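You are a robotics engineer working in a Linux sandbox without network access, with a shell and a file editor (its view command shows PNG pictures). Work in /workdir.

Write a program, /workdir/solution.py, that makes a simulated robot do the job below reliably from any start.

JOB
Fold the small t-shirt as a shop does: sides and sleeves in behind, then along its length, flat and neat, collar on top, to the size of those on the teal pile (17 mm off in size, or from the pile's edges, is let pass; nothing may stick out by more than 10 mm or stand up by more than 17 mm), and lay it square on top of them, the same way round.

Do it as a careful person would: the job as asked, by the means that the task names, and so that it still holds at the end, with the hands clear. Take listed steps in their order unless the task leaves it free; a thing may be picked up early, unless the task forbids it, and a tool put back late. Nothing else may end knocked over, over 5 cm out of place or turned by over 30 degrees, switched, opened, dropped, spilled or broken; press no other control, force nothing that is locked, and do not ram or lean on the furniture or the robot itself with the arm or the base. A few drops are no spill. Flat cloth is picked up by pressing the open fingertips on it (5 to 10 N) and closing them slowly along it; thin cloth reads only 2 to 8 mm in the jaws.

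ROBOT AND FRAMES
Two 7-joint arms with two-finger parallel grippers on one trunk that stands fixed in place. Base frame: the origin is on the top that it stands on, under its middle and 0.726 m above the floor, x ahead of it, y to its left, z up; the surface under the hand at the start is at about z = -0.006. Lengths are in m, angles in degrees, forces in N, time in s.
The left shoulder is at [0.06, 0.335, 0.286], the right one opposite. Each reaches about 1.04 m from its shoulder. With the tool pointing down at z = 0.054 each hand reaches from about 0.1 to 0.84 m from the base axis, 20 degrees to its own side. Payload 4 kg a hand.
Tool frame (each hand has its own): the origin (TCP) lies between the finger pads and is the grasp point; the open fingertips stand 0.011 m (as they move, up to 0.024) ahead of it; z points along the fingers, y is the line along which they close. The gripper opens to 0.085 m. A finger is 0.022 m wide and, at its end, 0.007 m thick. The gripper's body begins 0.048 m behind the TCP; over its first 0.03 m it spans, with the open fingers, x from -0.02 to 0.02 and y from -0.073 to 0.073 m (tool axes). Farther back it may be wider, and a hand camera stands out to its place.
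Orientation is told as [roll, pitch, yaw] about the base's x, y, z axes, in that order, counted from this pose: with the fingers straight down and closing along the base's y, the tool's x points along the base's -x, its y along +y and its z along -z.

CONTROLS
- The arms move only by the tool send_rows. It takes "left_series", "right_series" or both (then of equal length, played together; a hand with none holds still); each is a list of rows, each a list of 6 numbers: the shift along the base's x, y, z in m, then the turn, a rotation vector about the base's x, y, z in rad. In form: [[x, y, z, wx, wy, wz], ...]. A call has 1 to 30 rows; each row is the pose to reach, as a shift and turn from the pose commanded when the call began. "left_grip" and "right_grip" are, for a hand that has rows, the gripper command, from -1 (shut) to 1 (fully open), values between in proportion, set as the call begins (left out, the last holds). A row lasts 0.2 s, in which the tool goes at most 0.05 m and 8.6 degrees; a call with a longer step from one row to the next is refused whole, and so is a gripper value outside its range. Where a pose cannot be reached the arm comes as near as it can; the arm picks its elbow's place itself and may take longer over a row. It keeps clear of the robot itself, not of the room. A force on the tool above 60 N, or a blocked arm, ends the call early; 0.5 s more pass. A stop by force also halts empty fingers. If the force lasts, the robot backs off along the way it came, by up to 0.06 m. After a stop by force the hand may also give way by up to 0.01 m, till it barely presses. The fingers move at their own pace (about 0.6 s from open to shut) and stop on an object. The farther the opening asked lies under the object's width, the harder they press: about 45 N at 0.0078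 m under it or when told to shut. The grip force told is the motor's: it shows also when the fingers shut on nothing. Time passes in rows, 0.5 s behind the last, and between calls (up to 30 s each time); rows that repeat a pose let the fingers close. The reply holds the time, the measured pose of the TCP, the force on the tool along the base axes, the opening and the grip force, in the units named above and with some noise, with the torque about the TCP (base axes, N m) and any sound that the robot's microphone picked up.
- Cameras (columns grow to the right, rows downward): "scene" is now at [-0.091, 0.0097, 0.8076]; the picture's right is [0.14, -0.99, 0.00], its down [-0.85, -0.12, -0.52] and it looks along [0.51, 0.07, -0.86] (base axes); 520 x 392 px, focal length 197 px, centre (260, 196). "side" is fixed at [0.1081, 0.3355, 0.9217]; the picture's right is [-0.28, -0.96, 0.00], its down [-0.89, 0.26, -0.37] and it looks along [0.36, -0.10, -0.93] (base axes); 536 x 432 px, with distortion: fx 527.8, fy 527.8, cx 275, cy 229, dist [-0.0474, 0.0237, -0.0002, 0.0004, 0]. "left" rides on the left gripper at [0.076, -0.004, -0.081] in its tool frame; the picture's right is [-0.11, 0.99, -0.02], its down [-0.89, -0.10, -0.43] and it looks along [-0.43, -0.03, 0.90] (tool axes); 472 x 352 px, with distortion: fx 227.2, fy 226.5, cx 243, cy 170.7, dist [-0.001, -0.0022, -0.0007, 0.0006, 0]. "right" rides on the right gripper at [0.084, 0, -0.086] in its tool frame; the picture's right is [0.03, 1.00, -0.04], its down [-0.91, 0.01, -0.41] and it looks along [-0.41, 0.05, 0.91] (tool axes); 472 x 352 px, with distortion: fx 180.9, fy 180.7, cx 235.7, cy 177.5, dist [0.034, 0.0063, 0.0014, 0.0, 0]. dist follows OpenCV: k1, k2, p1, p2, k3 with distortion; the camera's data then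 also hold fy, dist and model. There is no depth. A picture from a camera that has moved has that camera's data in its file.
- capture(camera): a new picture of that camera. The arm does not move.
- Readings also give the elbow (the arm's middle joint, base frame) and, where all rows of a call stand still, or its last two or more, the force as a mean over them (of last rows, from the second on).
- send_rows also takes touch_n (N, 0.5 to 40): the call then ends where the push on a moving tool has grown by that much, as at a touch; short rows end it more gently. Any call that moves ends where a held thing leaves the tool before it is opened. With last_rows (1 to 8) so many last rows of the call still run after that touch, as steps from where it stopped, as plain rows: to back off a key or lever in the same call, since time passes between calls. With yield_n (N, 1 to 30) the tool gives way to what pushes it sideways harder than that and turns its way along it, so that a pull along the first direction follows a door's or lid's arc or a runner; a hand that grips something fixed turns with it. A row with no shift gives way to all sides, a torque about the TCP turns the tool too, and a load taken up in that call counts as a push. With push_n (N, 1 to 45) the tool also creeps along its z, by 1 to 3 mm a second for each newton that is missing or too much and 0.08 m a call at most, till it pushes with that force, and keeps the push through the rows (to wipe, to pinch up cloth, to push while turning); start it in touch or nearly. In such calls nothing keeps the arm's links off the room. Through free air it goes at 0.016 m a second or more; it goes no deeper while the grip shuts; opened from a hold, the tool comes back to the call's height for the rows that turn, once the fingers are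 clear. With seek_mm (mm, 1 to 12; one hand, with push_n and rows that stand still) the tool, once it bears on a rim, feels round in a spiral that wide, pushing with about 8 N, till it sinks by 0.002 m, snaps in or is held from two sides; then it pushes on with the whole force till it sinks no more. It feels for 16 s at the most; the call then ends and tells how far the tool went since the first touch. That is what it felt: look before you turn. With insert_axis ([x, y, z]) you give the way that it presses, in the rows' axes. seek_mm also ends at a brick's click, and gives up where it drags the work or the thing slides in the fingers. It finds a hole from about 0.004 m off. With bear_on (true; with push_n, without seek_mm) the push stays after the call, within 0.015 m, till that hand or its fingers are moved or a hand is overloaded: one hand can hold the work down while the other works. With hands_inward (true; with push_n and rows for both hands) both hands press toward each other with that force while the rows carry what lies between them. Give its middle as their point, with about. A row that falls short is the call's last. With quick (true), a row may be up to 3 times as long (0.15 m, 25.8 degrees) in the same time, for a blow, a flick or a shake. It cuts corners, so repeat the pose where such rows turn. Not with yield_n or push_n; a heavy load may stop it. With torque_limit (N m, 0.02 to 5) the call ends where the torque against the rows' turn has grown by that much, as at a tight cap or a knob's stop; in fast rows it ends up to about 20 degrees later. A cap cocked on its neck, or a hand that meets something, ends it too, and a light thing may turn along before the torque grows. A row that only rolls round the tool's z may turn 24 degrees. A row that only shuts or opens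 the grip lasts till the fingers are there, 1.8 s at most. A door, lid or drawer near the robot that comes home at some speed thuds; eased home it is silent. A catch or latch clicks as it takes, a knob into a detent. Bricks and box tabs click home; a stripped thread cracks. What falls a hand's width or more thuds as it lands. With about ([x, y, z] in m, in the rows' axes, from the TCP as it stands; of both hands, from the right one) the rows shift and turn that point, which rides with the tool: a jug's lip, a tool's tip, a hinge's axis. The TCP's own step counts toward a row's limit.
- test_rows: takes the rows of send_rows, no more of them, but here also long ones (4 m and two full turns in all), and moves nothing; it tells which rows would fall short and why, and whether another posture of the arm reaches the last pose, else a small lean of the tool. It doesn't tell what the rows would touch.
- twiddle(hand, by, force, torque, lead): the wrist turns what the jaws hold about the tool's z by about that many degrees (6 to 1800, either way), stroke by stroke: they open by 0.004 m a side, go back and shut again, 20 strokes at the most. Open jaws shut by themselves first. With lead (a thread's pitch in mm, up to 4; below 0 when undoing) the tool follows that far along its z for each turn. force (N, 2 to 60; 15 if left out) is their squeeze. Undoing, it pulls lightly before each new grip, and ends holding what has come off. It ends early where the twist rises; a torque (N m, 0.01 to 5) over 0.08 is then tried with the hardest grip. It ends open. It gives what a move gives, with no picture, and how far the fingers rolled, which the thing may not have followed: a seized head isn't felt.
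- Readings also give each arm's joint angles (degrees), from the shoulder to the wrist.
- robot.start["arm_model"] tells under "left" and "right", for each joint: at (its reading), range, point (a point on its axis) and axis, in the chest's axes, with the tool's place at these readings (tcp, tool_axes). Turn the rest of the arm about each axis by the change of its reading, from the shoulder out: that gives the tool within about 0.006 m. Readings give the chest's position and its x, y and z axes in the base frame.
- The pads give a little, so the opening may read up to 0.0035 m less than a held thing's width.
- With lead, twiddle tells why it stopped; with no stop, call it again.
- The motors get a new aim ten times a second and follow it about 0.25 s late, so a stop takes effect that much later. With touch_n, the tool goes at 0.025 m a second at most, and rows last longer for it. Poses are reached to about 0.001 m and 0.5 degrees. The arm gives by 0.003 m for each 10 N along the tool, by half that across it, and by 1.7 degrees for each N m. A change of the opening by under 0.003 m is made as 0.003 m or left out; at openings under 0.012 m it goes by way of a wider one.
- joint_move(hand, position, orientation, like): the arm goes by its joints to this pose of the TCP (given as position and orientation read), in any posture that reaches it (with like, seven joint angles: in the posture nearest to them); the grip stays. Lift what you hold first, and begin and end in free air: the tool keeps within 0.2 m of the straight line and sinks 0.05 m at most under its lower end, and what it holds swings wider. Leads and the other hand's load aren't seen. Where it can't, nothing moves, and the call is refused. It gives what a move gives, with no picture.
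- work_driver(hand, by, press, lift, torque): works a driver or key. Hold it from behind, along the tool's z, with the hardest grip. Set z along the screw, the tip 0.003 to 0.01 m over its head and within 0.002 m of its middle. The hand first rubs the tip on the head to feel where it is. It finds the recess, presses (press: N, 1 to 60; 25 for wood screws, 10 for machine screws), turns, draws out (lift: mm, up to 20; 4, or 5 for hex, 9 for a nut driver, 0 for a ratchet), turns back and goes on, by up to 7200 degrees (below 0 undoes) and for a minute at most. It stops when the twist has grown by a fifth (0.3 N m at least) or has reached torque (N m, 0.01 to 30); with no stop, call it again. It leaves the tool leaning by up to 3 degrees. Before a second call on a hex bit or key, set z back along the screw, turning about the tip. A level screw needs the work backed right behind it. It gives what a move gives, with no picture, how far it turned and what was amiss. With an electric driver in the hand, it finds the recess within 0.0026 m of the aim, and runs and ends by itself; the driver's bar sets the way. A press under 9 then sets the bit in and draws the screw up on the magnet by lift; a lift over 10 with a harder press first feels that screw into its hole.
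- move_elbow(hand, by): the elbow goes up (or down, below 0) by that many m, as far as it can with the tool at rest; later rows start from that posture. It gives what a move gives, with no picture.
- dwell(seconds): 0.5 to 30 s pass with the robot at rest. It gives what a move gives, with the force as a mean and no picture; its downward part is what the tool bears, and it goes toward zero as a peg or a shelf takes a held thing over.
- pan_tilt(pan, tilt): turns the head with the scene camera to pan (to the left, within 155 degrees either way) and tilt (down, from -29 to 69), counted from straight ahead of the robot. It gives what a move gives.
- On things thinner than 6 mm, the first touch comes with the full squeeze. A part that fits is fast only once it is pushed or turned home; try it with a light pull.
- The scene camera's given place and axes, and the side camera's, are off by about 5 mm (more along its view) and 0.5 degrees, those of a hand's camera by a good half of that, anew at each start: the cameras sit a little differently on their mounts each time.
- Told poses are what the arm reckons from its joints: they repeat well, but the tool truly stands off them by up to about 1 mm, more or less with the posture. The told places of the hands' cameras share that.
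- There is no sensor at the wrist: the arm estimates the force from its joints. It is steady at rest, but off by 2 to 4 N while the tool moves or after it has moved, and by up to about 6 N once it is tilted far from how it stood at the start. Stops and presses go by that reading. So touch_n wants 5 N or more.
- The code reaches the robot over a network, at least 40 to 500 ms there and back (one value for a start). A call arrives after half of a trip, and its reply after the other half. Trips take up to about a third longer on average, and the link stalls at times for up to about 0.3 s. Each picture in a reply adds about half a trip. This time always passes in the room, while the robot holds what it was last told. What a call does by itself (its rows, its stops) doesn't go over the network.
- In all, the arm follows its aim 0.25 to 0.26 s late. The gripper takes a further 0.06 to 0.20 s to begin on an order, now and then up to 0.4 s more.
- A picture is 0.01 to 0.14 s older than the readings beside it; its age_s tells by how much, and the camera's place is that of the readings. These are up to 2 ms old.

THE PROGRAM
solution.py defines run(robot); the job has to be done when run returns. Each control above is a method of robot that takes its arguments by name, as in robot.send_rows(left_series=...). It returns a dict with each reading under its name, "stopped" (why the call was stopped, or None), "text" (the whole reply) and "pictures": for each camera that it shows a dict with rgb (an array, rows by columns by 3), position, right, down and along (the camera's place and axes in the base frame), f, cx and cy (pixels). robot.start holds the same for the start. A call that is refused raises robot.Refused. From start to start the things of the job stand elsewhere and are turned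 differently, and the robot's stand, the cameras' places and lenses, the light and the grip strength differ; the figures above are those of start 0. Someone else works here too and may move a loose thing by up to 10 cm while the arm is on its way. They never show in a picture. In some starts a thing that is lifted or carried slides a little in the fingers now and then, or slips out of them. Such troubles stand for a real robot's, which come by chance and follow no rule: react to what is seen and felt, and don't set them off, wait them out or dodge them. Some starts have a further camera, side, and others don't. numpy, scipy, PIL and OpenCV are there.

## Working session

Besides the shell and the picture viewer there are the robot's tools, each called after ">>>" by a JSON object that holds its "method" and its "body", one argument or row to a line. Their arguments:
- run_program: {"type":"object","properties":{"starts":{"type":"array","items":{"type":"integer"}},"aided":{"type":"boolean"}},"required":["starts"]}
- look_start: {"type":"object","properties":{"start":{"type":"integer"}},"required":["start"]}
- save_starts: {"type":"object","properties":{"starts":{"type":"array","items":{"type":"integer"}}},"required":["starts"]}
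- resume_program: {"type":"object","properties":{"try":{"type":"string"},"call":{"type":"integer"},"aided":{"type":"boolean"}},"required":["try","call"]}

Start 0 reads:
clock: 0.0
left_position: [0.5514, 0.5285, 0.2362]
left_orientation: [0.0, 0.0, 0.0]
left_contact_force: [0.0, 0.0, 0.0]
left_ft_torque: [0.0, 0.0, 0.0]
left_grip_width: 0.0852
left_grasp_force: 0.1
left_joint angles: [2.0, 37.6, 44.6, 75.2, -26.0, 77.5, -137.9]
left_elbow: [0.3199, 0.328, 0.617]
right_position: [0.3752, -0.0297, 0.336]
right_orientation: [0.0, 0.0, 0.0]
right_contact_force: [0.0, 0.0, 0.0]
right_ft_torque: [0.0, 0.0, 0.0]
right_grip_width: 0.0852
right_grasp_force: 0.0
right_joint angles: [39.7, 17.3, -5.3, 80.5, 1.6, 82.2, 135.0]
right_elbow: [0.159, -0.2539, 0.6879]
chest position: [-0.0001, 0.0002, 0.2857]
chest axes: [[1.0, -0.0001, 0.0], [0.0001, 1.0, 0.0], [0.0, 0.0, 1.0]]
head pan, tilt: [8.0, 58.9]
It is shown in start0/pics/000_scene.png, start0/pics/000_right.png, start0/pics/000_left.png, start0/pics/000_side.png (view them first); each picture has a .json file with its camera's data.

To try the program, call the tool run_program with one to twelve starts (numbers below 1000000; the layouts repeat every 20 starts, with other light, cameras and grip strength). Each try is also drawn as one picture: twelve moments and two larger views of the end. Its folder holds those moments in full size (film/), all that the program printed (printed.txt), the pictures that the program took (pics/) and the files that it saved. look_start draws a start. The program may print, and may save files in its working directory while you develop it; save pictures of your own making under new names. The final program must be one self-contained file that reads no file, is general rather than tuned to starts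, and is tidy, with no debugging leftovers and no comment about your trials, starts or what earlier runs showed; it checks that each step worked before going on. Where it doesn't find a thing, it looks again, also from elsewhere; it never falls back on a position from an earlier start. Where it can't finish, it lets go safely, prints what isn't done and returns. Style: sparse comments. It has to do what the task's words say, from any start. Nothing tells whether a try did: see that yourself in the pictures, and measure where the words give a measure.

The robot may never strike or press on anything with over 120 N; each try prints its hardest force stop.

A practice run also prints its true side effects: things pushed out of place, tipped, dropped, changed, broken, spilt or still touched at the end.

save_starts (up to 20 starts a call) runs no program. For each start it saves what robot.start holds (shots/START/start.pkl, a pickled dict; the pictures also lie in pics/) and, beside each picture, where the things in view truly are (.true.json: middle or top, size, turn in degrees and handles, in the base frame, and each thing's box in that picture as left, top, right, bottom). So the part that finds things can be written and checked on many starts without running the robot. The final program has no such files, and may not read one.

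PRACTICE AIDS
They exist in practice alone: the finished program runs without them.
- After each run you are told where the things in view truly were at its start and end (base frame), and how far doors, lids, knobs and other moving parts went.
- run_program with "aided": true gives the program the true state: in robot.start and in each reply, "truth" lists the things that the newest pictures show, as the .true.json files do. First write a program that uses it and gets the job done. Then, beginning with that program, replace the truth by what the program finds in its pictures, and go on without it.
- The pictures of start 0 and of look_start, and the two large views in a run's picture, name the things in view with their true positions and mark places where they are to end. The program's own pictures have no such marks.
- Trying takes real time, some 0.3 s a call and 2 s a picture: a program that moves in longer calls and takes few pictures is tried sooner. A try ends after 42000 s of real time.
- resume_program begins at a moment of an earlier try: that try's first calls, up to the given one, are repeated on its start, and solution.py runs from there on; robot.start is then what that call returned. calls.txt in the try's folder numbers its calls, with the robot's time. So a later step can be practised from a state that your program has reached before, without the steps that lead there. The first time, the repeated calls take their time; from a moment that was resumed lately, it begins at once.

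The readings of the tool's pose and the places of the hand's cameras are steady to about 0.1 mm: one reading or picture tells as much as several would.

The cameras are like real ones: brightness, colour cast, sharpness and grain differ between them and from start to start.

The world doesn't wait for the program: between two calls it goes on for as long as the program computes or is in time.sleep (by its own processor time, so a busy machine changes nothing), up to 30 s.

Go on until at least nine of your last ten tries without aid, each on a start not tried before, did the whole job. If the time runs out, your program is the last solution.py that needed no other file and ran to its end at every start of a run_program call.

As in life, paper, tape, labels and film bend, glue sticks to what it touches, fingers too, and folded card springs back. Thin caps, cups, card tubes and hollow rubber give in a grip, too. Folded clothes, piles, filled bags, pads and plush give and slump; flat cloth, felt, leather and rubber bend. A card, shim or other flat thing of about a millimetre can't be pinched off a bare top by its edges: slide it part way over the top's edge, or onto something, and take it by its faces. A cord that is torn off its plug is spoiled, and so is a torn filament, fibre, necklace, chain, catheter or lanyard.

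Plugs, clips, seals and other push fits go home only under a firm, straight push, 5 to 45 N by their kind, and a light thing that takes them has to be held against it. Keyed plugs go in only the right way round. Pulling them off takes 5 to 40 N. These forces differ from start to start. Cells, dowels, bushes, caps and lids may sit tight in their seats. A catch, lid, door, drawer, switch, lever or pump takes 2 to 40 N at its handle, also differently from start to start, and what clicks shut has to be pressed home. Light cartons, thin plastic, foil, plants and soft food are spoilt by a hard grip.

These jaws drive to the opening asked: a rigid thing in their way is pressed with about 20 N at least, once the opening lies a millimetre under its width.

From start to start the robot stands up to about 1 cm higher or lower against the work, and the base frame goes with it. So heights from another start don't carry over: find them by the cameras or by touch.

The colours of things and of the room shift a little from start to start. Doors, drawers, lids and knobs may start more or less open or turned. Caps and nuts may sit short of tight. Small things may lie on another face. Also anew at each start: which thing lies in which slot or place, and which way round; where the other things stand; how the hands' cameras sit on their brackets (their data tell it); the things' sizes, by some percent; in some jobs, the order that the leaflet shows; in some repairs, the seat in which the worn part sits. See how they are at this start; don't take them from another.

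```bash
cd /workdir && ls -laR . | head -50 && cat start0/pics/*.json && nproc && free -g && python3 -c "import cv2, scipy, numpy; print(cv2.__version__, scipy.__version__, numpy.__version__)"; pip list 2>/dev/null
```

```text
.:
total 16
drwxr-xr-x  4 agent agent 4096 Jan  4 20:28 .
drwxr-xr-x 22 root  root  4096 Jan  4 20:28 ..
drwxr-xr-x  2 agent agent 4096 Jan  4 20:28 pics
drwxr-xr-x  3 agent agent 4096 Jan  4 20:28 start0

./pics:
total 8
drwxr-xr-x 2 agent agent 4096 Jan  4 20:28 .
drwxr-xr-x 4 agent agent 4096 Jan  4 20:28 ..

./start0:
total 12
drwxr-xr-x 3 agent agent 4096 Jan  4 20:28 .
drwxr-xr-x 4 agent agent 4096 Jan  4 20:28 ..
drwxr-xr-x 2 agent agent 4096 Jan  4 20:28 pics

./start0/pics:
total 1224
drwxr-xr-x 2 agent agent   4096 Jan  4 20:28 .
drwxr-xr-x 3 agent agent   4096 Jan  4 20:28 ..
-rw-r--r-- 1 agent agent    278 Jan  1  1970 000_left.json
-rw-r--r-- 1 agent agent 263546 Jan  1  1970 000_left.png
-rw-r--r-- 1 agent agent    272 Jan  1  1970 000_right.json
-rw-r--r-- 1 agent agent 248869 Jan  1  1970 000_right.png
-rw-r--r-- 1 agent agent    196 Jan  1  1970 000_scene.json
-rw-r--r-- 1 agent agent 332563 Jan  1  1970 000_scene.png
-rw-r--r-- 1 agent agent    277 Jan  1  1970 000_side.json
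-rw-r--r-- 1 agent agent 376015 Jan  1  1970 000_side.png
{"position": [0.4764, 0.5242, 0.3175], "right": [0.1055, 0.9943, 0.0146], "down": [0.8949, -0.1014, 0.4345], "along": [0.4335, -0.0328, -0.9006], "f": 227.2, "cx": 243.0, "cy": 170.7, "fy": 226.5, "dist": [-0.001, -0.0022, -0.0007, 0.0006, 0], "model": "radial", "age_s": 0.069}{"position": [0.2916, -0.0279, 0.4221], "right": [-0.0335, 0.9987, 0.0391], "down": [0.9099, 0.0142, 0.4145], "along": [0.4134, 0.0495, -0.9092], "f": 180.9, "cx": 235.7, "cy": 177.5, "fy": 180.7, "dist": [0.034, 0.0063, 0.0014, 0.0, 0], "model": "radial", "age_s": 0.082}{"position": [-0.091, 0.0097, 0.8076], "right": [0.1391, -0.9903, 0.0], "down": [-0.8483, -0.1192, -0.516], "along": [0.511, 0.0718, -0.8566], "f": 197.1, "cx": 260.0, "cy": 196.0, "age_s": 0.083}{"position": [0.1081, 0.3355, 0.9217], "right": [-0.2821, -0.9594, 0.0], "down": [-0.8906, 0.2619, -0.3718], "along": [0.3566, -0.1049, -0.9283], "f": 527.8, "cx": 275.0, "cy": 229.0, "fy": 527.8, "dist": [-0.0474, 0.0237, -0.0002, 0.0004, 0], "model": "radial", "age_s": 0.09}2
               total        used        free      shared  buff/cache   available
Mem:               3           0           3           0           0           3
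Swap:              0           0           0
4.12.0 1.16.1 2.3.5
```

View /workdir/start0/pics/000_scene.png

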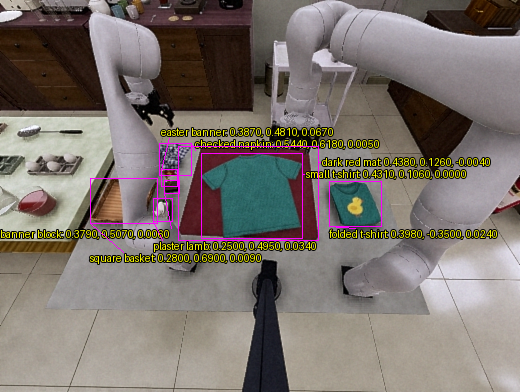

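View /workdir/start0/pics/000_side.png

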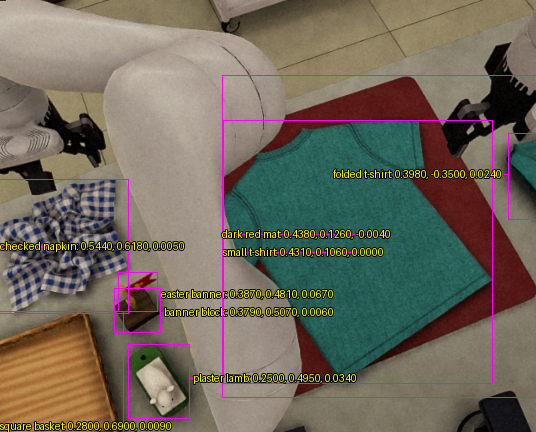

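View /workdir/start0/pics/000_left.png

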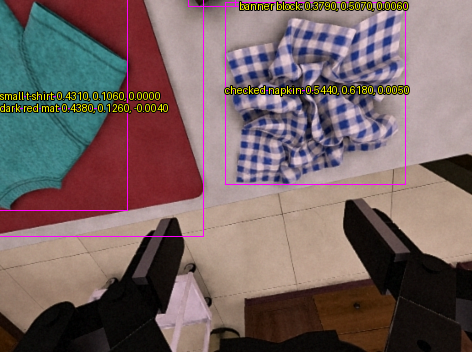

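View /workdir/start0/pics/000_right.png

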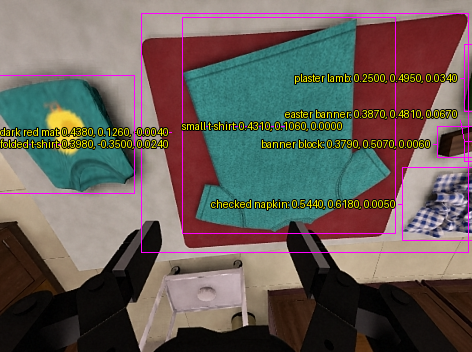

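>>> {"method": "save_starts", "body": {
  "starts": [0,1,2,3,4,5,6,7,8,9,10,11,12,13,14,15,16,17,18,19]
}}

```text
shots/0: start.pkl, pics/000_scene.true.json, pics/000_right.true.json, pics/000_left.true.json, pics/000_side.true.json
shots/1: start.pkl, pics/000_scene.true.json, pics/000_right.true.json, pics/000_left.true.json, pics/000_side.true.json
shots/2: start.pkl, pics/000_scene.true.json, pics/000_right.true.json, pics/000_left.true.json, pics/000_side.true.json
shots/3: start.pkl, pics/000_scene.true.json, pics/000_right.true.json, pics/000_left.true.json, pics/000_side.true.json
shots/4: start.pkl, pics/000_scene.true.json, pics/000_right.true.json, pics/000_left.true.json, pics/000_side.true.json
shots/5: start.pkl, pics/000_scene.true.json, pics/000_right.true.json, pics/000_left.true.json, pics/000_side.true.json
shots/6: start.pkl, pics/000_scene.true.json, pics/000_right.true.json, pics/000_left.true.json, pics/000_side.true.json
shots/7: start.pkl, pics/000_scene.true.json, pics/000_right.true.json, pics/000_left.true.json, pics/000_side.true.json
shots/8: start.pkl, pics/000_scene.true.json, pics/000_right.true.json, pics/000_left.true.json, pics/000_side.true.json
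shots/9: start.pkl, pics/000_scene.true.json, pics/000_right.true.json, pics/000_left.true.json, pics/000_side.true.json
shots/10: start.pkl, pics/000_scene.true.json, pics/000_right.true.json, pics/000_left.true.json, pics/000_side.true.json
shots/11: start.pkl, pics/000_scene.true.json, pics/000_right.true.json, pics/000_left.true.json, pics/000_side.true.json
shots/12: start.pkl, pics/000_scene.true.json, pics/000_right.true.json, pics/000_left.true.json, pics/000_side.true.json
shots/13: start.pkl, pics/000_scene.true.json, pics/000_right.true.json, pics/000_left.true.json, pics/000_side.true.json
shots/14: start.pkl, pics/000_scene.true.json, pics/000_right.true.json, pics/000_left.true.json, pics/000_side.true.json
shots/15: start.pkl, pics/000_scene.true.json, pics/000_right.true.json, pics/000_left.true.json, pics/000_side.true.json
shots/16: start.pkl, pics/000_scene.true.json, pics/000_right.true.json, pics/000_left.true.json, pics/000_side.true.json
shots/17: start.pkl, pics/000_scene.true.json, pics/000_right.true.json, pics/000_left.true.json, pics/000_side.true.json
shots/18: start.pkl, pics/000_scene.true.json, pics/000_right.true.json, pics/000_left.true.json, pics/000_side.true.json
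shots/19: start.pkl, pics/000_scene.true.json, pics/000_right.true.json, pics/000_left.true.json, pics/000_side.true.json
```

```bash
cd /workdir && ls -R shots/0; cat shots/0/pics/000_scene.true.json; python3 -c "
import pickle
d=pickle.load(open('shots/0/start.pkl','rb'))
for k,v in d.items():
    if k!='pictures': print(k, v)
    else:
        for c,p in v.items(): print(c,{a:(b if a!='rgb' else b.shape) for a,b in p.items()})
"
```

```text
shots/0:
pics
start.pkl

shots/0/pics:
000_left.json
000_left.png
000_left.true.json
000_right.json
000_right.png
000_right.true.json
000_scene.json
000_scene.png
000_scene.true.json
000_side.json
000_side.png
000_side.true.json
{"time_s": 0.0, "things": [{"name": "small t-shirt", "centre": [0.431, 0.106, 0.0], "corners": [[0.47, 0.38, 0.001], [0.162, 0.201, 0.0], [0.255, -0.119, 0.0], [0.611, -0.104, 0.001]], "top_z": 0.006, "own_corners": [[0.255, -0.119, 0.0], [0.162, 0.201, 0.0], [0.47, 0.38, 0.001], [0.611, -0.104, 0.001]], "lies_open": 1.0, "neck": [0.625, 0.163, 0.0], "box": [201, 153, 302, 238]}, {"name": "easter banner", "centre": [0.387, 0.481, 0.067], "size": [0.06, 0.013, 0.137], "yaw": -72.0, "tilt": 4, "foot_top_z": [-0.003, 0.137], "box": [161, 169, 177, 186]}, {"name": "checked napkin", "centre": [0.544, 0.618, 0.005], "corners": [[0.436, 0.724, -0.005], [0.464, 0.51, -0.005], [0.65, 0.5, -0.005], [0.615, 0.733, -0.005]], "top_z": 0.039, "own_corners": [[0.436, 0.724, -0.005], [0.464, 0.51, -0.005], [0.65, 0.5, -0.005], [0.615, 0.733, -0.005]], "lies_open": 0.48, "box": [159, 143, 191, 175]}, {"name": "banner block", "centre": [0.379, 0.507, 0.006], "size": [0.06, 0.05, 0.024], "yaw": -72.0, "tilt": 0, "foot_top_z": [-0.006, 0.018], "box": [164, 180, 179, 193]}, {"name": "dark red mat", "centre": [0.438, 0.126, -0.004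], "size": [0.6, 0.52, 0.004], "yaw": -85.0, "tilt": 0, "foot_top_z": [-0.006, -0.002], "box": [178, 146, 318, 240]}, {"name": "plaster lamb", "centre": [0.25, 0.495, 0.034], "size": [0.12, 0.056, 0.08], "yaw": -160.0, "tilt": 0, "foot_top_z": [-0.006, 0.074], "box": [153, 198, 172, 221]}, {"name": "square basket", "centre": [0.28, 0.69, 0.009], "size": [0.22, 0.22, 0.03], "yaw": -85.0, "tilt": 0, "foot_top_z": [-0.006, 0.024], "box": [90, 178, 157, 223]}, {"name": "folded t-shirt", "centre": [0.398, -0.35, 0.024], "corners": [[0.463, -0.239, 0.031], [0.271, -0.31, 0.024], [0.304, -0.445, 0.024], [0.506, -0.42, 0.031]], "top_z": 0.034, "box": [329, 181, 381, 226]}]}stopped None
text clock: 0.0
left_position: [0.5514, 0.5285, 0.2362]
left_orientation: [0.0, 0.0, 0.0]
left_contact_force: [0.0, 0.0, 0.0]
left_ft_torque: [0.0, 0.0, 0.0]
left_grip_width: 0.0852
left_grasp_force: 0.1
left_joint angles: [2.0, 37.6, 44.6, 75.2, -26.0, 77.5, -137.9]
left_elbow: [0.3199, 0.328, 0.617]
right_position: [0.3752, -0.0297, 0.336]
right_orientation: [0.0, 0.0, 0.0]
right_contact_force: [0.0, 0.0, 0.0]
right_ft_torque: [0.0, 0.0, 0.0]
right_grip_width: 0.0852
right_grasp_force: 0.0
right_joint angles: [39.7, 17.3, -5.3, 80.5, 1.6, 82.2, 135.0]
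right_elbow: [0.159, -0.2539, 0.6879]
chest position: [-0.0001, 0.0002, 0.2857]
chest axes: [[1.0, -0.0001, 0.0], [0.0001, 1.0, 0.0], [0.0, 0.0, 1.0]]
head pan, tilt: [8.0, 58.9]
clock 0.0
left_position [0.5514, 0.5285, 0.2362]
left_orientation [0.0, 0.0, 0.0]
left_contact_force [0.0, 0.0, 0.0]
left_ft_torque [0.0, 0.0, 0.0]
left_grip_width 0.0852
left_grasp_force 0.1
left_joint angles [2.0, 37.6, 44.6, 75.2, -26.0, 77.5, -137.9]
left_elbow [0.3199, 0.328, 0.617]
right_position [0.3752, -0.0297, 0.336]
right_orientation [0.0, 0.0, 0.0]
right_contact_force [0.0, 0.0, 0.0]
right_ft_torque [0.0, 0.0, 0.0]
right_grip_width 0.0852
right_grasp_force 0.0
right_joint angles [39.7, 17.3, -5.3, 80.5, 1.6, 82.2, 135.0]
right_elbow [0.159, -0.2539, 0.6879]
chest position [-0.0001, 0.0002, 0.2857]
chest axes [[1.0, -0.0001, 0.0], [0.0001, 1.0, 0.0], [0.0, 0.0, 1.0]]
head pan, tilt [8.0, 58.9]
scene {'position': array([-0.091 ,  0.0097,  0.8076]), 'right': array([ 0.1391, -0.9903,  0.    ]), 'down': array([-0.8483, -0.1192, -0.516 ]), 'along': array([ 0.511 ,  0.0718, -0.8566]), 'f': 197.1, 'cx': 260.0, 'cy': 196.0, 'age_s': 0.083, 'rgb': (392, 520, 3)}
right {'position': array([ 0.2916, -0.0279,  0.4221]), 'right': array([-0.0335,  0.9987,  0.0391]), 'down': array([0.9099, 0.0142, 0.4145]), 'along': array([ 0.4134,  0.0495, -0.9092]), 'f': 180.9, 'cx': 235.7, 'cy': 177.5, 'fy': 180.7, 'dist': array([0.034 , 0.0063, 0.0014, 0.    , 0.    ]), 'model': 'radial', 'age_s': 0.082, 'rgb': (352, 472, 3)}
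left {'position': array([0.4764, 0.5242, 0.3175]), 'right': array([0.1055, 0.9943, 0.0146]), 'down': array([ 0.8949, -0.1014,  0.4345]), 'along': array([ 0.4335, -0.0328, -0.9006]), 'f': 227.2, 'cx': 243.0, 'cy': 170.7, 'fy': 226.5, 'dist': array([-0.001 , -0.0022, -0.0007,  0.0006,  0.    ]), 'model': 'radial', 'age_s': 0.069, 'rgb': (352, 472, 3)}
side {'position': array([0.1081, 0.3355, 0.9217]), 'right': array([-0.2821, -0.9594,  0.    ]), 'down': array([-0.8906,  0.2619, -0.3718]), 'along': array([ 0.3566, -0.1049, -0.9283]), 'f': 527.8, 'cx': 275.0, 'cy': 229.0, 'fy': 527.8, 'dist': array([-0.0474,  0.0237, -0.0002,  0.0004,  0.    ]), 'model': 'radial', 'age_s': 0.09, 'rgb': (432, 536, 3)}
arm_model {'left': {'at': [2.03, 37.58, 44.65, 75.16, -26.02, 77.53, -137.92], 'range': [[-175.0, 175.0], [-126.0, 126.0], [-175.0, 175.0], [2.0, 145.0], [-175.0, 175.0], [-117.0, 117.0], [-175.0, 175.0]], 'point': [[0.06, 0.33, -0.1283], [0.0602, 0.3354, 0.0], [0.1886, 0.3372, 0.1668], [0.3202, 0.328, 0.3308], [0.4747, 0.4597, 0.2829], [0.5516, 0.5288, 0.26], [0.5516, 0.5287, 0.0925]], 'axis': [[0.0, 0.0, -1.0], [0.0354, 0.9994, 0.0], [0.6095, -0.0216, 0.7925], [-0.5314, 0.7307, 0.4285], [0.7248, 0.6541, -0.2164], [-0.6699, 0.7425, 0.0004], [-0.0007, -0.0001, -1.0]], 'slides': [False, False, False, False, False, False, False], 'tcp': [0.5515, 0.5287, -0.0495], 'tool_axes': [[-1.0, 0.0004, 0.0007], [0.0004, 1.0, -0.0001], [-0.0007, -0.0001, -1.0]]}, 'right': {'at': [39.74, 17.32, -5.25, 80.5, 1.59, 82.22, 135.04], 'range': [[-175.0, 175.0], [-126.0, 126.0], [-175.0, 175.0], [2.0, 145.0], [-175.0, 175.0], [-117.0, 117.0], [-175.0, 175.0]], 'point': [[0.06, -0.33, -0.1283], [0.0634, -0.3341, 0.0], [0.1157, -0.299, 0.2009], [0.1594, -0.2544, 0.4019], [0.301, -0.1039, 0.3739], [0.3751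, -0.0296, 0.3596], [0.3751, -0.0295, 0.1922]], 'axis': [[0.0, 0.0, 1.0], [-0.6393, 0.7689, 0.0], [-0.229, -0.1904, -0.9546], [-0.7038, 0.7098, 0.0273], [-0.701, -0.7003, 0.1349], [-0.7067, 0.7075, -0.0002], [-0.0005, -0.0002, 1.0]], 'slides': [False, False, False, False, False, False, False], 'tcp': [0.3752, -0.0294, 0.0501], 'tool_axes': [[-1.0, -0.0002, -0.0005], [-0.0002, 1.0, 0.0002], [0.0005, 0.0002, -1.0]]}}
```

```bash
cd /workdir && python3 -c "
import pickle, json, numpy as np, cv2
ims=[]
for s in range(20):
    d=pickle.load(open(f'shots/{s}/start.pkl','rb'))
    im=d['pictures']['scene']['rgb'].copy()
    cv2.putText(im,str(s),(5,25),0,0.9,(255,255,0),2)
    ims.append(cv2.resize(im,(520,392)))
    t=json.load(open(f'shots/{s}/pics/000_scene.true.json'))
    print(s, list(d['pictures']), d['left_position'], d['right_position'], d['head pan, tilt'], d['pictures']['scene']['position'], im.shape, d['pictures']['scene']['f'])
    for o in (t if isinstance(t,list) else t.get('things',t)):
        print('    ',{k:v for k,v in o.items() if k!='box'})
for k in range(4):
    sub=ims[k*6:k*6+6]
    while len(sub)<6: sub.append(np.zeros_like(ims[0]))
    cv2.imwrite(f'm{k}.png',np.vstack([np.hstack(sub[:3]),np.hstack(sub[3:])])[:,:,::-1])
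" | cut -c1-260 | grep -E "shirt|mat|^[0-9]"
```

```text
0 ['scene', 'right', 'left', 'side'] [0.5514, 0.5285, 0.2362] [0.3752, -0.0297, 0.336] [8.0, 58.9] [-0.091   0.0097  0.8076] (392, 520, 3) 197.1
     {'name': 'small t-shirt', 'centre': [0.431, 0.106, 0.0], 'corners': [[0.47, 0.38, 0.001], [0.162, 0.201, 0.0], [0.255, -0.119, 0.0], [0.611, -0.104, 0.001]], 'top_z': 0.006, 'own_corners': [[0.255, -0.119, 0.0], [0.162, 0.201, 0.0], [0.47, 0.38, 0.001], [
     {'name': 'dark red mat', 'centre': [0.438, 0.126, -0.004], 'size': [0.6, 0.52, 0.004], 'yaw': -85.0, 'tilt': 0, 'foot_top_z': [-0.006, -0.002]}
     {'name': 'folded t-shirt', 'centre': [0.398, -0.35, 0.024], 'corners': [[0.463, -0.239, 0.031], [0.271, -0.31, 0.024], [0.304, -0.445, 0.024], [0.506, -0.42, 0.031]], 'top_z': 0.034}
1 ['scene', 'right', 'left', 'side'] [0.4617, 0.2865, 0.2648] [0.4458, -0.1112, 0.3232] [8.1, 59.5] [-0.0917  0.0098  0.8069] (392, 520, 3) 258.8
     {'name': 'small t-shirt', 'centre': [0.395, 0.033, 0.002], 'corners': [[0.51, 0.285, 0.002], [0.163, 0.199, 0.002], [0.163, -0.134, 0.001], [0.509, -0.22, 0.002]], 'top_z': 0.007, 'own_corners': [[0.163, -0.134, 0.001], [0.163, 0.199, 0.002], [0.51, 0.285
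     {'name': 'dark red mat', 'centre': [0.37, 0.028, -0.003], 'size': [0.6, 0.52, 0.004], 'yaw': -95.0, 'tilt': 0, 'foot_top_z': [-0.005, -0.001]}
2 ['scene', 'right', 'left', 'side'] [0.4337, 0.4529, 0.3058] [0.376, -0.0196, 0.2689] [19.0, 58.7] [-0.0939  0.0229  0.8078] (392, 520, 3) 209.4
     {'name': 'small t-shirt', 'centre': [0.423, 0.158, 0.003], 'corners': [[0.499, 0.424, 0.004], [0.169, 0.289, 0.003], [0.218, -0.041, 0.003], [0.573, -0.075, 0.004]], 'top_z': 0.01, 'own_corners': [[0.218, -0.041, 0.003], [0.169, 0.289, 0.003], [0.499, 0.4
     {'name': 'dark red mat', 'centre': [0.401, 0.126, -0.001], 'size': [0.6, 0.52, 0.004], 'yaw': -88.0, 'tilt': 0, 'foot_top_z': [-0.003, 0.001]}
     {'name': 'folded t-shirt', 'centre': [0.458, -0.336, 0.027], 'corners': [[0.393, -0.22, 0.027], [0.323, -0.34, 0.027], [0.487, -0.461, 0.034], [0.581, -0.301, 0.034]], 'top_z': 0.038}
     {'name': 'folded t-shirt', 'centre': [0.46, -0.344, 0.007], 'corners': [[0.402, -0.226, 0.01], [0.326, -0.342, 0.009], [0.484, -0.47, 0.014], [0.584, -0.315, 0.015]], 'top_z': 0.017}
3 ['scene', 'right', 'left', 'side'] [0.4854, 0.2452, 0.2945] [0.4797, -0.256, 0.3315] [-9.6, 50.8] [-0.0827 -0.0131  0.818 ] (392, 520, 3) 237.0
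     {'name': 'small t-shirt', 'centre': [0.478, -0.011, -0.002], 'corners': [[0.561, 0.253, -0.001], [0.228, 0.126, -0.002], [0.267, -0.204, -0.003], [0.621, -0.248, -0.001]], 'top_z': 0.004, 'own_corners': [[0.267, -0.204, -0.003], [0.228, 0.126, -0.002], [0
     {'name': 'folded t-shirt', 'centre': [0.478, -0.464, 0.021], 'corners': [[0.51, -0.34, 0.028], [0.346, -0.461, 0.021], [0.414, -0.582, 0.022], [0.601, -0.502, 0.028]], 'top_z': 0.032}
     {'name': 'folded t-shirt', 'centre': [0.486, -0.466, 0.001], 'corners': [[0.523, -0.344, 0.009], [0.355, -0.456, 0.004], [0.417, -0.58, 0.004], [0.607, -0.51, 0.008]], 'top_z': 0.012}
     {'name': 'dark red mat', 'centre': [0.394, 0.004, -0.006], 'size': [0.6, 0.52, 0.004], 'yaw': -87.0, 'tilt': 0, 'foot_top_z': [-0.008, -0.004]}
4 ['scene', 'right', 'left', 'side'] [0.4696, 0.2722, 0.2312] [0.4288, -0.1645, 0.264] [2.7, 57.3] [-0.0885  0.0033  0.8096] (392, 520, 3) 213.6
     {'name': 'small t-shirt', 'centre': [0.419, 0.006, -0.002], 'corners': [[0.502, 0.271, -0.001], [0.169, 0.144, -0.002], [0.209, -0.186, -0.002], [0.563, -0.23, -0.001]], 'top_z': 0.004, 'own_corners': [[0.209, -0.186, -0.002], [0.169, 0.144, -0.002], [0.5
     {'name': 'dark red mat', 'centre': [0.411, 0.017, -0.006], 'size': [0.6, 0.52, 0.004], 'yaw': -95.0, 'tilt': 0, 'foot_top_z': [-0.008, -0.004]}
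     {'name': 'folded t-shirt', 'centre': [0.399, -0.413, 0.022], 'corners': [[0.295, -0.33, 0.022], [0.276, -0.468, 0.022], [0.473, -0.518, 0.029], [0.499, -0.334, 0.029]], 'top_z': 0.032}
     {'name': 'folded t-shirt', 'centre': [0.404, -0.42, 0.002], 'corners': [[0.305, -0.332, 0.005], [0.28, -0.469, 0.004], [0.473, -0.527, 0.009], [0.507, -0.345, 0.009]], 'top_z': 0.012}
5 ['scene', 'right', 'left', 'side'] [0.4672, 0.2779, 0.2756] [0.366, -0.0876, 0.3388] [4.1, 59.8] [-0.0915  0.0049  0.8066] (392, 520, 3) 219.9
     {'name': 'small t-shirt', 'centre': [0.424, 0.062, 0.004], 'corners': [[0.523, 0.321, 0.004], [0.183, 0.214, 0.004], [0.203, -0.119, 0.003], [0.554, -0.183, 0.004]], 'top_z': 0.009, 'own_corners': [[0.203, -0.119, 0.003], [0.183, 0.214, 0.004], [0.523, 0.
     {'name': 'dark red mat', 'centre': [0.42, 0.036, -0.001], 'size': [0.6, 0.52, 0.004], 'yaw': -94.0, 'tilt': 0, 'foot_top_z': [-0.003, 0.001]}
6 ['scene', 'right', 'left', 'side'] [0.4457, 0.113, 0.2326] [0.4445, -0.3127, 0.2431] [-17.9, 57.4] [-0.092  -0.022   0.8094] (392, 520, 3) 235.7
     {'name': 'small t-shirt', 'centre': [0.434, -0.099, -0.001], 'corners': [[0.539, 0.157, -0.001], [0.196, 0.059, -0.001], [0.208, -0.273, -0.002], [0.557, -0.347, -0.001]], 'top_z': 0.005, 'own_corners': [[0.208, -0.273, -0.002], [0.196, 0.059, -0.001], [0
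     {'name': 'dark red mat', 'centre': [0.412, -0.078, -0.005], 'size': [0.6, 0.52, 0.004], 'yaw': -93.0, 'tilt': 0, 'foot_top_z': [-0.007, -0.003]}
     {'name': 'folded t-shirt', 'centre': [0.315, -0.518, 0.022], 'corners': [[0.41, -0.432, 0.029], [0.206, -0.442, 0.022], [0.197, -0.581, 0.023], [0.397, -0.617, 0.029]], 'top_z': 0.033}
     {'name': 'folded t-shirt', 'centre': [0.321, -0.524, 0.002], 'corners': [[0.216, -0.444, 0.005], [0.2, -0.582, 0.005], [0.398, -0.626, 0.009], [0.419, -0.442, 0.01]], 'top_z': 0.012}
7 ['scene', 'right', 'left', 'side'] [0.4391, 0.137, 0.2994] [0.4255, -0.1741, 0.3218] [3.0, 58.5] [-0.0898  0.0036  0.8081] (392, 520, 3) 215.4
     {'name': 'small t-shirt', 'centre': [0.444, 0.017, -0.002], 'corners': [[0.512, 0.285, -0.002], [0.186, 0.14, -0.002], [0.245, -0.188, -0.003], [0.601, -0.211, -0.002]], 'top_z': 0.004, 'own_corners': [[0.245, -0.188, -0.003], [0.186, 0.14, -0.002], [0.51
     {'name': 'dark red mat', 'centre': [0.46, -0.01, -0.006], 'size': [0.6, 0.52, 0.004], 'yaw': -84.0, 'tilt': 0, 'foot_top_z': [-0.008, -0.004]}
     {'name': 'folded t-shirt', 'centre': [0.406, -0.476, 0.021], 'corners': [[0.445, -0.354, 0.028], [0.274, -0.465, 0.021], [0.335, -0.59, 0.022], [0.527, -0.521, 0.028]], 'top_z': 0.032}
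     {'name': 'folded t-shirt', 'centre': [0.414, -0.478, 0.001], 'corners': [[0.458, -0.358, 0.009], [0.283, -0.46, 0.004], [0.338, -0.588, 0.004], [0.532, -0.528, 0.008]], 'top_z': 0.011}
8 ['scene', 'right', 'left', 'side'] [0.4584, 0.2926, 0.2942] [0.4476, -0.1039, 0.2926] [8.8, 59.2] [-0.0915  0.0106  0.8072] (392, 520, 3) 217.4
     {'name': 'small t-shirt', 'centre': [0.432, 0.025, 0.003], 'corners': [[0.525, 0.286, 0.004], [0.187, 0.171, 0.003], [0.215, -0.16, 0.003], [0.567, -0.217, 0.004]], 'top_z': 0.009, 'own_corners': [[0.215, -0.16, 0.003], [0.187, 0.171, 0.003], [0.525, 0.28
     {'name': 'dark red mat', 'centre': [0.41, 0.043, -0.001], 'size': [0.6, 0.52, 0.004], 'yaw': -92.0, 'tilt': 0, 'foot_top_z': [-0.003, 0.001]}
     {'name': 'folded t-shirt', 'centre': [0.487, -0.421, 0.027], 'corners': [[0.396, -0.325, 0.027], [0.357, -0.459, 0.027], [0.546, -0.536, 0.033], [0.597, -0.357, 0.034]], 'top_z': 0.037}
     {'name': 'folded t-shirt', 'centre': [0.491, -0.428, 0.007], 'corners': [[0.405, -0.328, 0.01], [0.361, -0.46, 0.009], [0.545, -0.545, 0.013], [0.604, -0.369, 0.014]], 'top_z': 0.017}
9 ['scene', 'right', 'left', 'side'] [0.4372, 0.142, 0.3212] [0.4151, -0.1984, 0.3273] [-4.2, 62.4] [-0.0946 -0.0048  0.8035] (392, 520, 3) 241.5
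     {'name': 'small t-shirt', 'centre': [0.44, -0.026, 0.002], 'corners': [[0.519, 0.24, 0.003], [0.188, 0.108, 0.002], [0.233, -0.222, 0.002], [0.588, -0.26, 0.003]], 'top_z': 0.008, 'own_corners': [[0.233, -0.222, 0.002], [0.188, 0.108, 0.002], [0.519, 0.24
     {'name': 'dark red mat', 'centre': [0.41, -0.02, -0.002], 'size': [0.6, 0.52, 0.004], 'yaw': -83.0, 'tilt': 0, 'foot_top_z': [-0.004, 0.0]}
     {'name': 'folded t-shirt', 'centre': [0.428, -0.484, 0.026], 'corners': [[0.356, -0.373, 0.026], [0.294, -0.498, 0.026], [0.466, -0.607, 0.033], [0.549, -0.44, 0.033]], 'top_z': 0.036}
     {'name': 'folded t-shirt', 'centre': [0.431, -0.492, 0.006], 'corners': [[0.365, -0.378, 0.009], [0.298, -0.5, 0.008], [0.464, -0.616, 0.013], [0.553, -0.454, 0.013]], 'top_z': 0.016}
10 ['scene', 'right', 'left', 'side'] [0.4435, 0.1216, 0.2517] [0.4907, -0.2319, 0.2878] [4.6, 67.1] [-0.1008  0.0048  0.7984] (392, 520, 3) 205.7
     {'name': 'small t-shirt', 'centre': [0.472, -0.092, 0.003], 'corners': [[0.52, 0.181, 0.003], [0.206, 0.012, 0.003], [0.288, -0.31, 0.002], [0.645, -0.308, 0.003]], 'top_z': 0.009, 'own_corners': [[0.288, -0.31, 0.002], [0.206, 0.012, 0.003], [0.52, 0.181
     {'name': 'dark red mat', 'centre': [0.405, -0.069, -0.001], 'size': [0.6, 0.52, 0.004], 'yaw': -85.0, 'tilt': 0, 'foot_top_z': [-0.003, 0.001]}
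     {'name': 'folded t-shirt', 'centre': [0.476, -0.547, 0.026], 'corners': [[0.405, -0.435, 0.026], [0.342, -0.559, 0.027], [0.513, -0.67, 0.033], [0.597, -0.504, 0.033]], 'top_z': 0.037}
     {'name': 'folded t-shirt', 'centre': [0.479, -0.555, 0.006], 'corners': [[0.414, -0.44, 0.009], [0.346, -0.561, 0.008], [0.51, -0.679, 0.013], [0.601, -0.518, 0.014]], 'top_z': 0.016}
11 ['scene', 'right', 'left', 'side'] [0.4846, 0.3931, 0.2365] [0.4499, -0.0947, 0.2639] [5.2, 57.7] [-0.0891  0.0065  0.8092] (392, 520, 3) 236.6
     {'name': 'small t-shirt', 'centre': [0.466, 0.079, 0.0], 'corners': [[0.594, 0.325, 0.001], [0.243, 0.257, 0.0], [0.226, -0.075, 0.0], [0.567, -0.179, 0.001]], 'top_z': 0.006, 'own_corners': [[0.226, -0.075, 0.0], [0.243, 0.257, 0.0], [0.594, 0.325, 0.001
     {'name': 'dark red mat', 'centre': [0.431, 0.1, -0.004], 'size': [0.6, 0.52, 0.004], 'yaw': -98.0, 'tilt': 0, 'foot_top_z': [-0.006, -0.002]}
     {'name': 'folded t-shirt', 'centre': [0.429, -0.338, 0.024], 'corners': [[0.52, -0.248, 0.031], [0.317, -0.266, 0.024], [0.313, -0.406, 0.024], [0.515, -0.434, 0.03]], 'top_z': 0.034}
     {'name': 'folded t-shirt', 'centre': [0.435, -0.344, 0.004], 'corners': [[0.53, -0.259, 0.011], [0.327, -0.267, 0.007], [0.317, -0.406, 0.006], [0.516, -0.443, 0.01]], 'top_z': 0.014}
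12 ['scene', 'right', 'left', 'side'] [0.5028, 0.2069, 0.2412] [0.5005, -0.2115, 0.239] [-10.0, 57.1] [-0.0894 -0.0125  0.8098] (392, 520, 3) 242.6
     {'name': 'small t-shirt', 'centre': [0.477, 0.001, 0.002], 'corners': [[0.592, 0.252, 0.002], [0.246, 0.168, 0.002], [0.244, -0.165, 0.001], [0.59, -0.252, 0.002]], 'top_z': 0.008, 'own_corners': [[0.244, -0.165, 0.001], [0.246, 0.168, 0.002], [0.592, 0.2
     {'name': 'folded t-shirt', 'centre': [0.477, -0.436, 0.025], 'corners': [[0.379, -0.346, 0.025], [0.35, -0.482, 0.025], [0.544, -0.546, 0.032], [0.582, -0.364, 0.032]], 'top_z': 0.036}
     {'name': 'dark red mat', 'centre': [0.443, 0.005, -0.003], 'size': [0.6, 0.52, 0.004], 'yaw': -95.0, 'tilt': 0, 'foot_top_z': [-0.005, -0.001]}
     {'name': 'folded t-shirt', 'centre': [0.482, -0.443, 0.005], 'corners': [[0.389, -0.349, 0.008], [0.354, -0.483, 0.007], [0.543, -0.555, 0.012], [0.59, -0.376, 0.013]], 'top_z': 0.015}
13 ['scene', 'right', 'left', 'side'] [0.4659, 0.2788, 0.288] [0.4439, -0.1215, 0.2426] [5.9, 58.5] [-0.0902  0.0072  0.8081] (392, 520, 3) 254.1
     {'name': 'small t-shirt', 'centre': [0.452, 0.011, 0.006], 'corners': [[0.56, 0.266, 0.006], [0.216, 0.171, 0.006], [0.225, -0.162, 0.005], [0.574, -0.238, 0.006]], 'top_z': 0.012, 'own_corners': [[0.225, -0.162, 0.005], [0.216, 0.171, 0.006], [0.56, 0.26
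     {'name': 'dark red mat', 'centre': [0.458, 0.012, 0.002], 'size': [0.6, 0.52, 0.004], 'yaw': -92.0, 'tilt': 0, 'foot_top_z': [0.0, 0.004]}
     {'name': 'folded t-shirt', 'centre': [0.315, -0.413, 0.029], 'corners': [[0.219, -0.323, 0.029], [0.189, -0.459, 0.03], [0.382, -0.524, 0.036], [0.422, -0.342, 0.036]], 'top_z': 0.04}
     {'name': 'folded t-shirt', 'centre': [0.32, -0.42, 0.009], 'corners': [[0.229, -0.325, 0.012], [0.192, -0.46, 0.011], [0.381, -0.533, 0.016], [0.429, -0.354, 0.017]], 'top_z': 0.019}
14 ['scene', 'right', 'left', 'side'] [0.5257, 0.5314, 0.2776] [0.3765, -0.0207, 0.3173] [12.1, 67.1] [-0.1019  0.0125  0.7983] (392, 520, 3) 248.6
     {'name': 'small t-shirt', 'centre': [0.408, 0.099, 0.001], 'corners': [[0.466, 0.37, 0.001], [0.146, 0.212, 0.001], [0.217, -0.114, 0.0], [0.574, -0.124, 0.001]], 'top_z': 0.007, 'own_corners': [[0.217, -0.114, 0.0], [0.146, 0.212, 0.001], [0.466, 0.37, 0
     {'name': 'dark red mat', 'centre': [0.407, 0.132, -0.004], 'size': [0.6, 0.52, 0.004], 'yaw': -85.0, 'tilt': 0, 'foot_top_z': [-0.006, -0.002]}
     {'name': 'folded t-shirt', 'centre': [0.515, -0.292, 0.024], 'corners': [[0.586, -0.185, 0.031], [0.391, -0.245, 0.024], [0.416, -0.382, 0.024], [0.619, -0.368, 0.031]], 'top_z': 0.035}
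     {'name': 'folded t-shirt', 'centre': [0.522, -0.296, 0.004], 'corners': [[0.597, -0.193, 0.012], [0.401, -0.244, 0.007], [0.42, -0.382, 0.006], [0.622, -0.377, 0.011]], 'top_z': 0.014}
15 ['scene', 'right', 'left', 'side'] [0.3871, 0.2492, 0.327] [0.4525, -0.083, 0.2482] [18.3, 52.9] [-0.0876  0.0239  0.8152] (392, 520, 3) 210.4
     {'name': 'small t-shirt', 'centre': [0.428, 0.056, 0.005], 'corners': [[0.501, 0.324, 0.005], [0.173, 0.184, 0.005], [0.225, -0.145, 0.004], [0.581, -0.175, 0.006]], 'top_z': 0.011, 'own_corners': [[0.225, -0.145, 0.004], [0.173, 0.184, 0.005], [0.501, 0.
     {'name': 'dark red mat', 'centre': [0.436, 0.06, 0.001], 'size': [0.6, 0.52, 0.004], 'yaw': -86.0, 'tilt': 0, 'foot_top_z': [-0.001, 0.003]}
     {'name': 'folded t-shirt', 'centre': [0.507, -0.399, 0.028], 'corners': [[0.47, -0.276, 0.035], [0.392, -0.465, 0.028], [0.513, -0.533, 0.029], [0.632, -0.368, 0.035]], 'top_z': 0.039}
     {'name': 'folded t-shirt', 'centre': [0.515, -0.396, 0.008], 'corners': [[0.484, -0.273, 0.016], [0.398, -0.456, 0.011], [0.515, -0.53, 0.011], [0.641, -0.371, 0.015]], 'top_z': 0.019}
16 ['scene', 'right', 'left', 'side'] [0.4857, 0.2439, 0.3334] [0.4863, -0.2433, 0.3333] [5.1, 61.4] [-0.0936  0.0059  0.8047] (392, 520, 3) 244.1
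     {'name': 'small t-shirt', 'centre': [0.47, -0.027, -0.002], 'corners': [[0.545, 0.24, -0.002], [0.216, 0.103, -0.002], [0.265, -0.226, -0.003], [0.621, -0.259, -0.002]], 'top_z': 0.004, 'own_corners': [[0.265, -0.226, -0.003], [0.216, 0.103, -0.002], [0.5
     {'name': 'folded t-shirt', 'centre': [0.498, -0.445, 0.021], 'corners': [[0.507, -0.313, 0.021], [0.383, -0.376, 0.022], [0.456, -0.566, 0.028], [0.621, -0.481, 0.028]], 'top_z': 0.032}
     {'name': 'folded t-shirt', 'centre': [0.496, -0.453, 0.001], 'corners': [[0.511, -0.322, 0.004], [0.384, -0.38, 0.003], [0.448, -0.572, 0.008], [0.617, -0.494, 0.009]], 'top_z': 0.011}
     {'name': 'dark red mat', 'centre': [0.419, 0.007, -0.006], 'size': [0.6, 0.52, 0.004], 'yaw': -86.0, 'tilt': 0, 'foot_top_z': [-0.008, -0.004]}
17 ['scene', 'right', 'left', 'side'] [0.4377, 0.1401, 0.3299] [0.48, -0.2546, 0.2402] [4.2, 60.7] [-0.0926  0.0049  0.8055] (392, 520, 3) 210.1
     {'name': 'small t-shirt', 'centre': [0.411, -0.018, 0.004], 'corners': [[0.547, 0.223, 0.005], [0.194, 0.167, 0.004], [0.166, -0.165, 0.003], [0.504, -0.28, 0.005]], 'top_z': 0.01, 'own_corners': [[0.166, -0.165, 0.003], [0.194, 0.167, 0.004], [0.547, 0.2
     {'name': 'folded t-shirt', 'centre': [0.386, -0.479, 0.027], 'corners': [[0.387, -0.346, 0.027], [0.267, -0.416, 0.028], [0.349, -0.602, 0.034], [0.51, -0.509, 0.034]], 'top_z': 0.038}
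     {'name': 'folded t-shirt', 'centre': [0.384, -0.487, 0.007], 'corners': [[0.392, -0.355, 0.01], [0.269, -0.42, 0.01], [0.342, -0.608, 0.014], [0.506, -0.523, 0.015]], 'top_z': 0.018}
     {'name': 'dark red mat', 'centre': [0.378, -0.007, 0.0], 'size': [0.6, 0.52, 0.004], 'yaw': -97.0, 'tilt': 0, 'foot_top_z': [-0.002, 0.002]}
18 ['scene', 'right', 'left', 'side'] [0.4186, 0.1904, 0.3358] [0.4933, -0.2288, 0.2898] [13.4, 54.8] [-0.0877  0.0173  0.8128] (392, 520, 3) 251.7
     {'name': 'small t-shirt', 'centre': [0.421, -0.018, 0.005], 'corners': [[0.539, 0.232, 0.006], [0.191, 0.151, 0.005], [0.187, -0.182, 0.005], [0.527, -0.27, 0.004]], 'top_z': 0.014, 'own_corners': [[0.187, -0.182, 0.005], [0.191, 0.151, 0.005], [0.539, 0.
     {'name': 'dark red mat', 'centre': [0.361, 0.016, 0.001], 'size': [0.6, 0.52, 0.004], 'yaw': -97.0, 'tilt': 0, 'foot_top_z': [-0.001, 0.003]}
     {'name': 'folded t-shirt', 'centre': [0.284, -0.466, 0.029], 'corners': [[0.369, -0.37, 0.036], [0.167, -0.403, 0.029], [0.173, -0.542, 0.029], [0.377, -0.555, 0.035]], 'top_z': 0.039}
     {'name': 'folded t-shirt', 'centre': [0.291, -0.471, 0.009], 'corners': [[0.379, -0.379, 0.016], [0.178, -0.403, 0.012], [0.177, -0.542, 0.011], [0.378, -0.565, 0.016]], 'top_z': 0.019}
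19 ['scene', 'right', 'left', 'side'] [0.492, 0.2318, 0.2485] [0.4368, -0.1444, 0.3421] [15.5, 62.6] [-0.0971  0.0174  0.8033] (392, 520, 3) 234.1
     {'name': 'small t-shirt', 'centre': [0.457, -0.002, 0.006], 'corners': [[0.561, 0.254, 0.006], [0.219, 0.155, 0.006], [0.231, -0.178, 0.005], [0.581, -0.25, 0.006]], 'top_z': 0.011, 'own_corners': [[0.231, -0.178, 0.005], [0.219, 0.155, 0.006], [0.561, 0.
     {'name': 'dark red mat', 'centre': [0.446, 0.03, 0.001], 'size': [0.6, 0.52, 0.004], 'yaw': -94.0, 'tilt': 0, 'foot_top_z': [-0.001, 0.003]}
     {'name': 'folded t-shirt', 'centre': [0.306, -0.418, 0.029], 'corners': [[0.36, -0.302, 0.036], [0.176, -0.391, 0.029], [0.222, -0.523, 0.029], [0.42, -0.478, 0.036]], 'top_z': 0.04}
     {'name': 'folded t-shirt', 'centre': [0.314, -0.422, 0.009], 'corners': [[0.372, -0.309, 0.017], [0.186, -0.388, 0.012], [0.225, -0.522, 0.011], [0.424, -0.486, 0.016]], 'top_z': 0.019}
```

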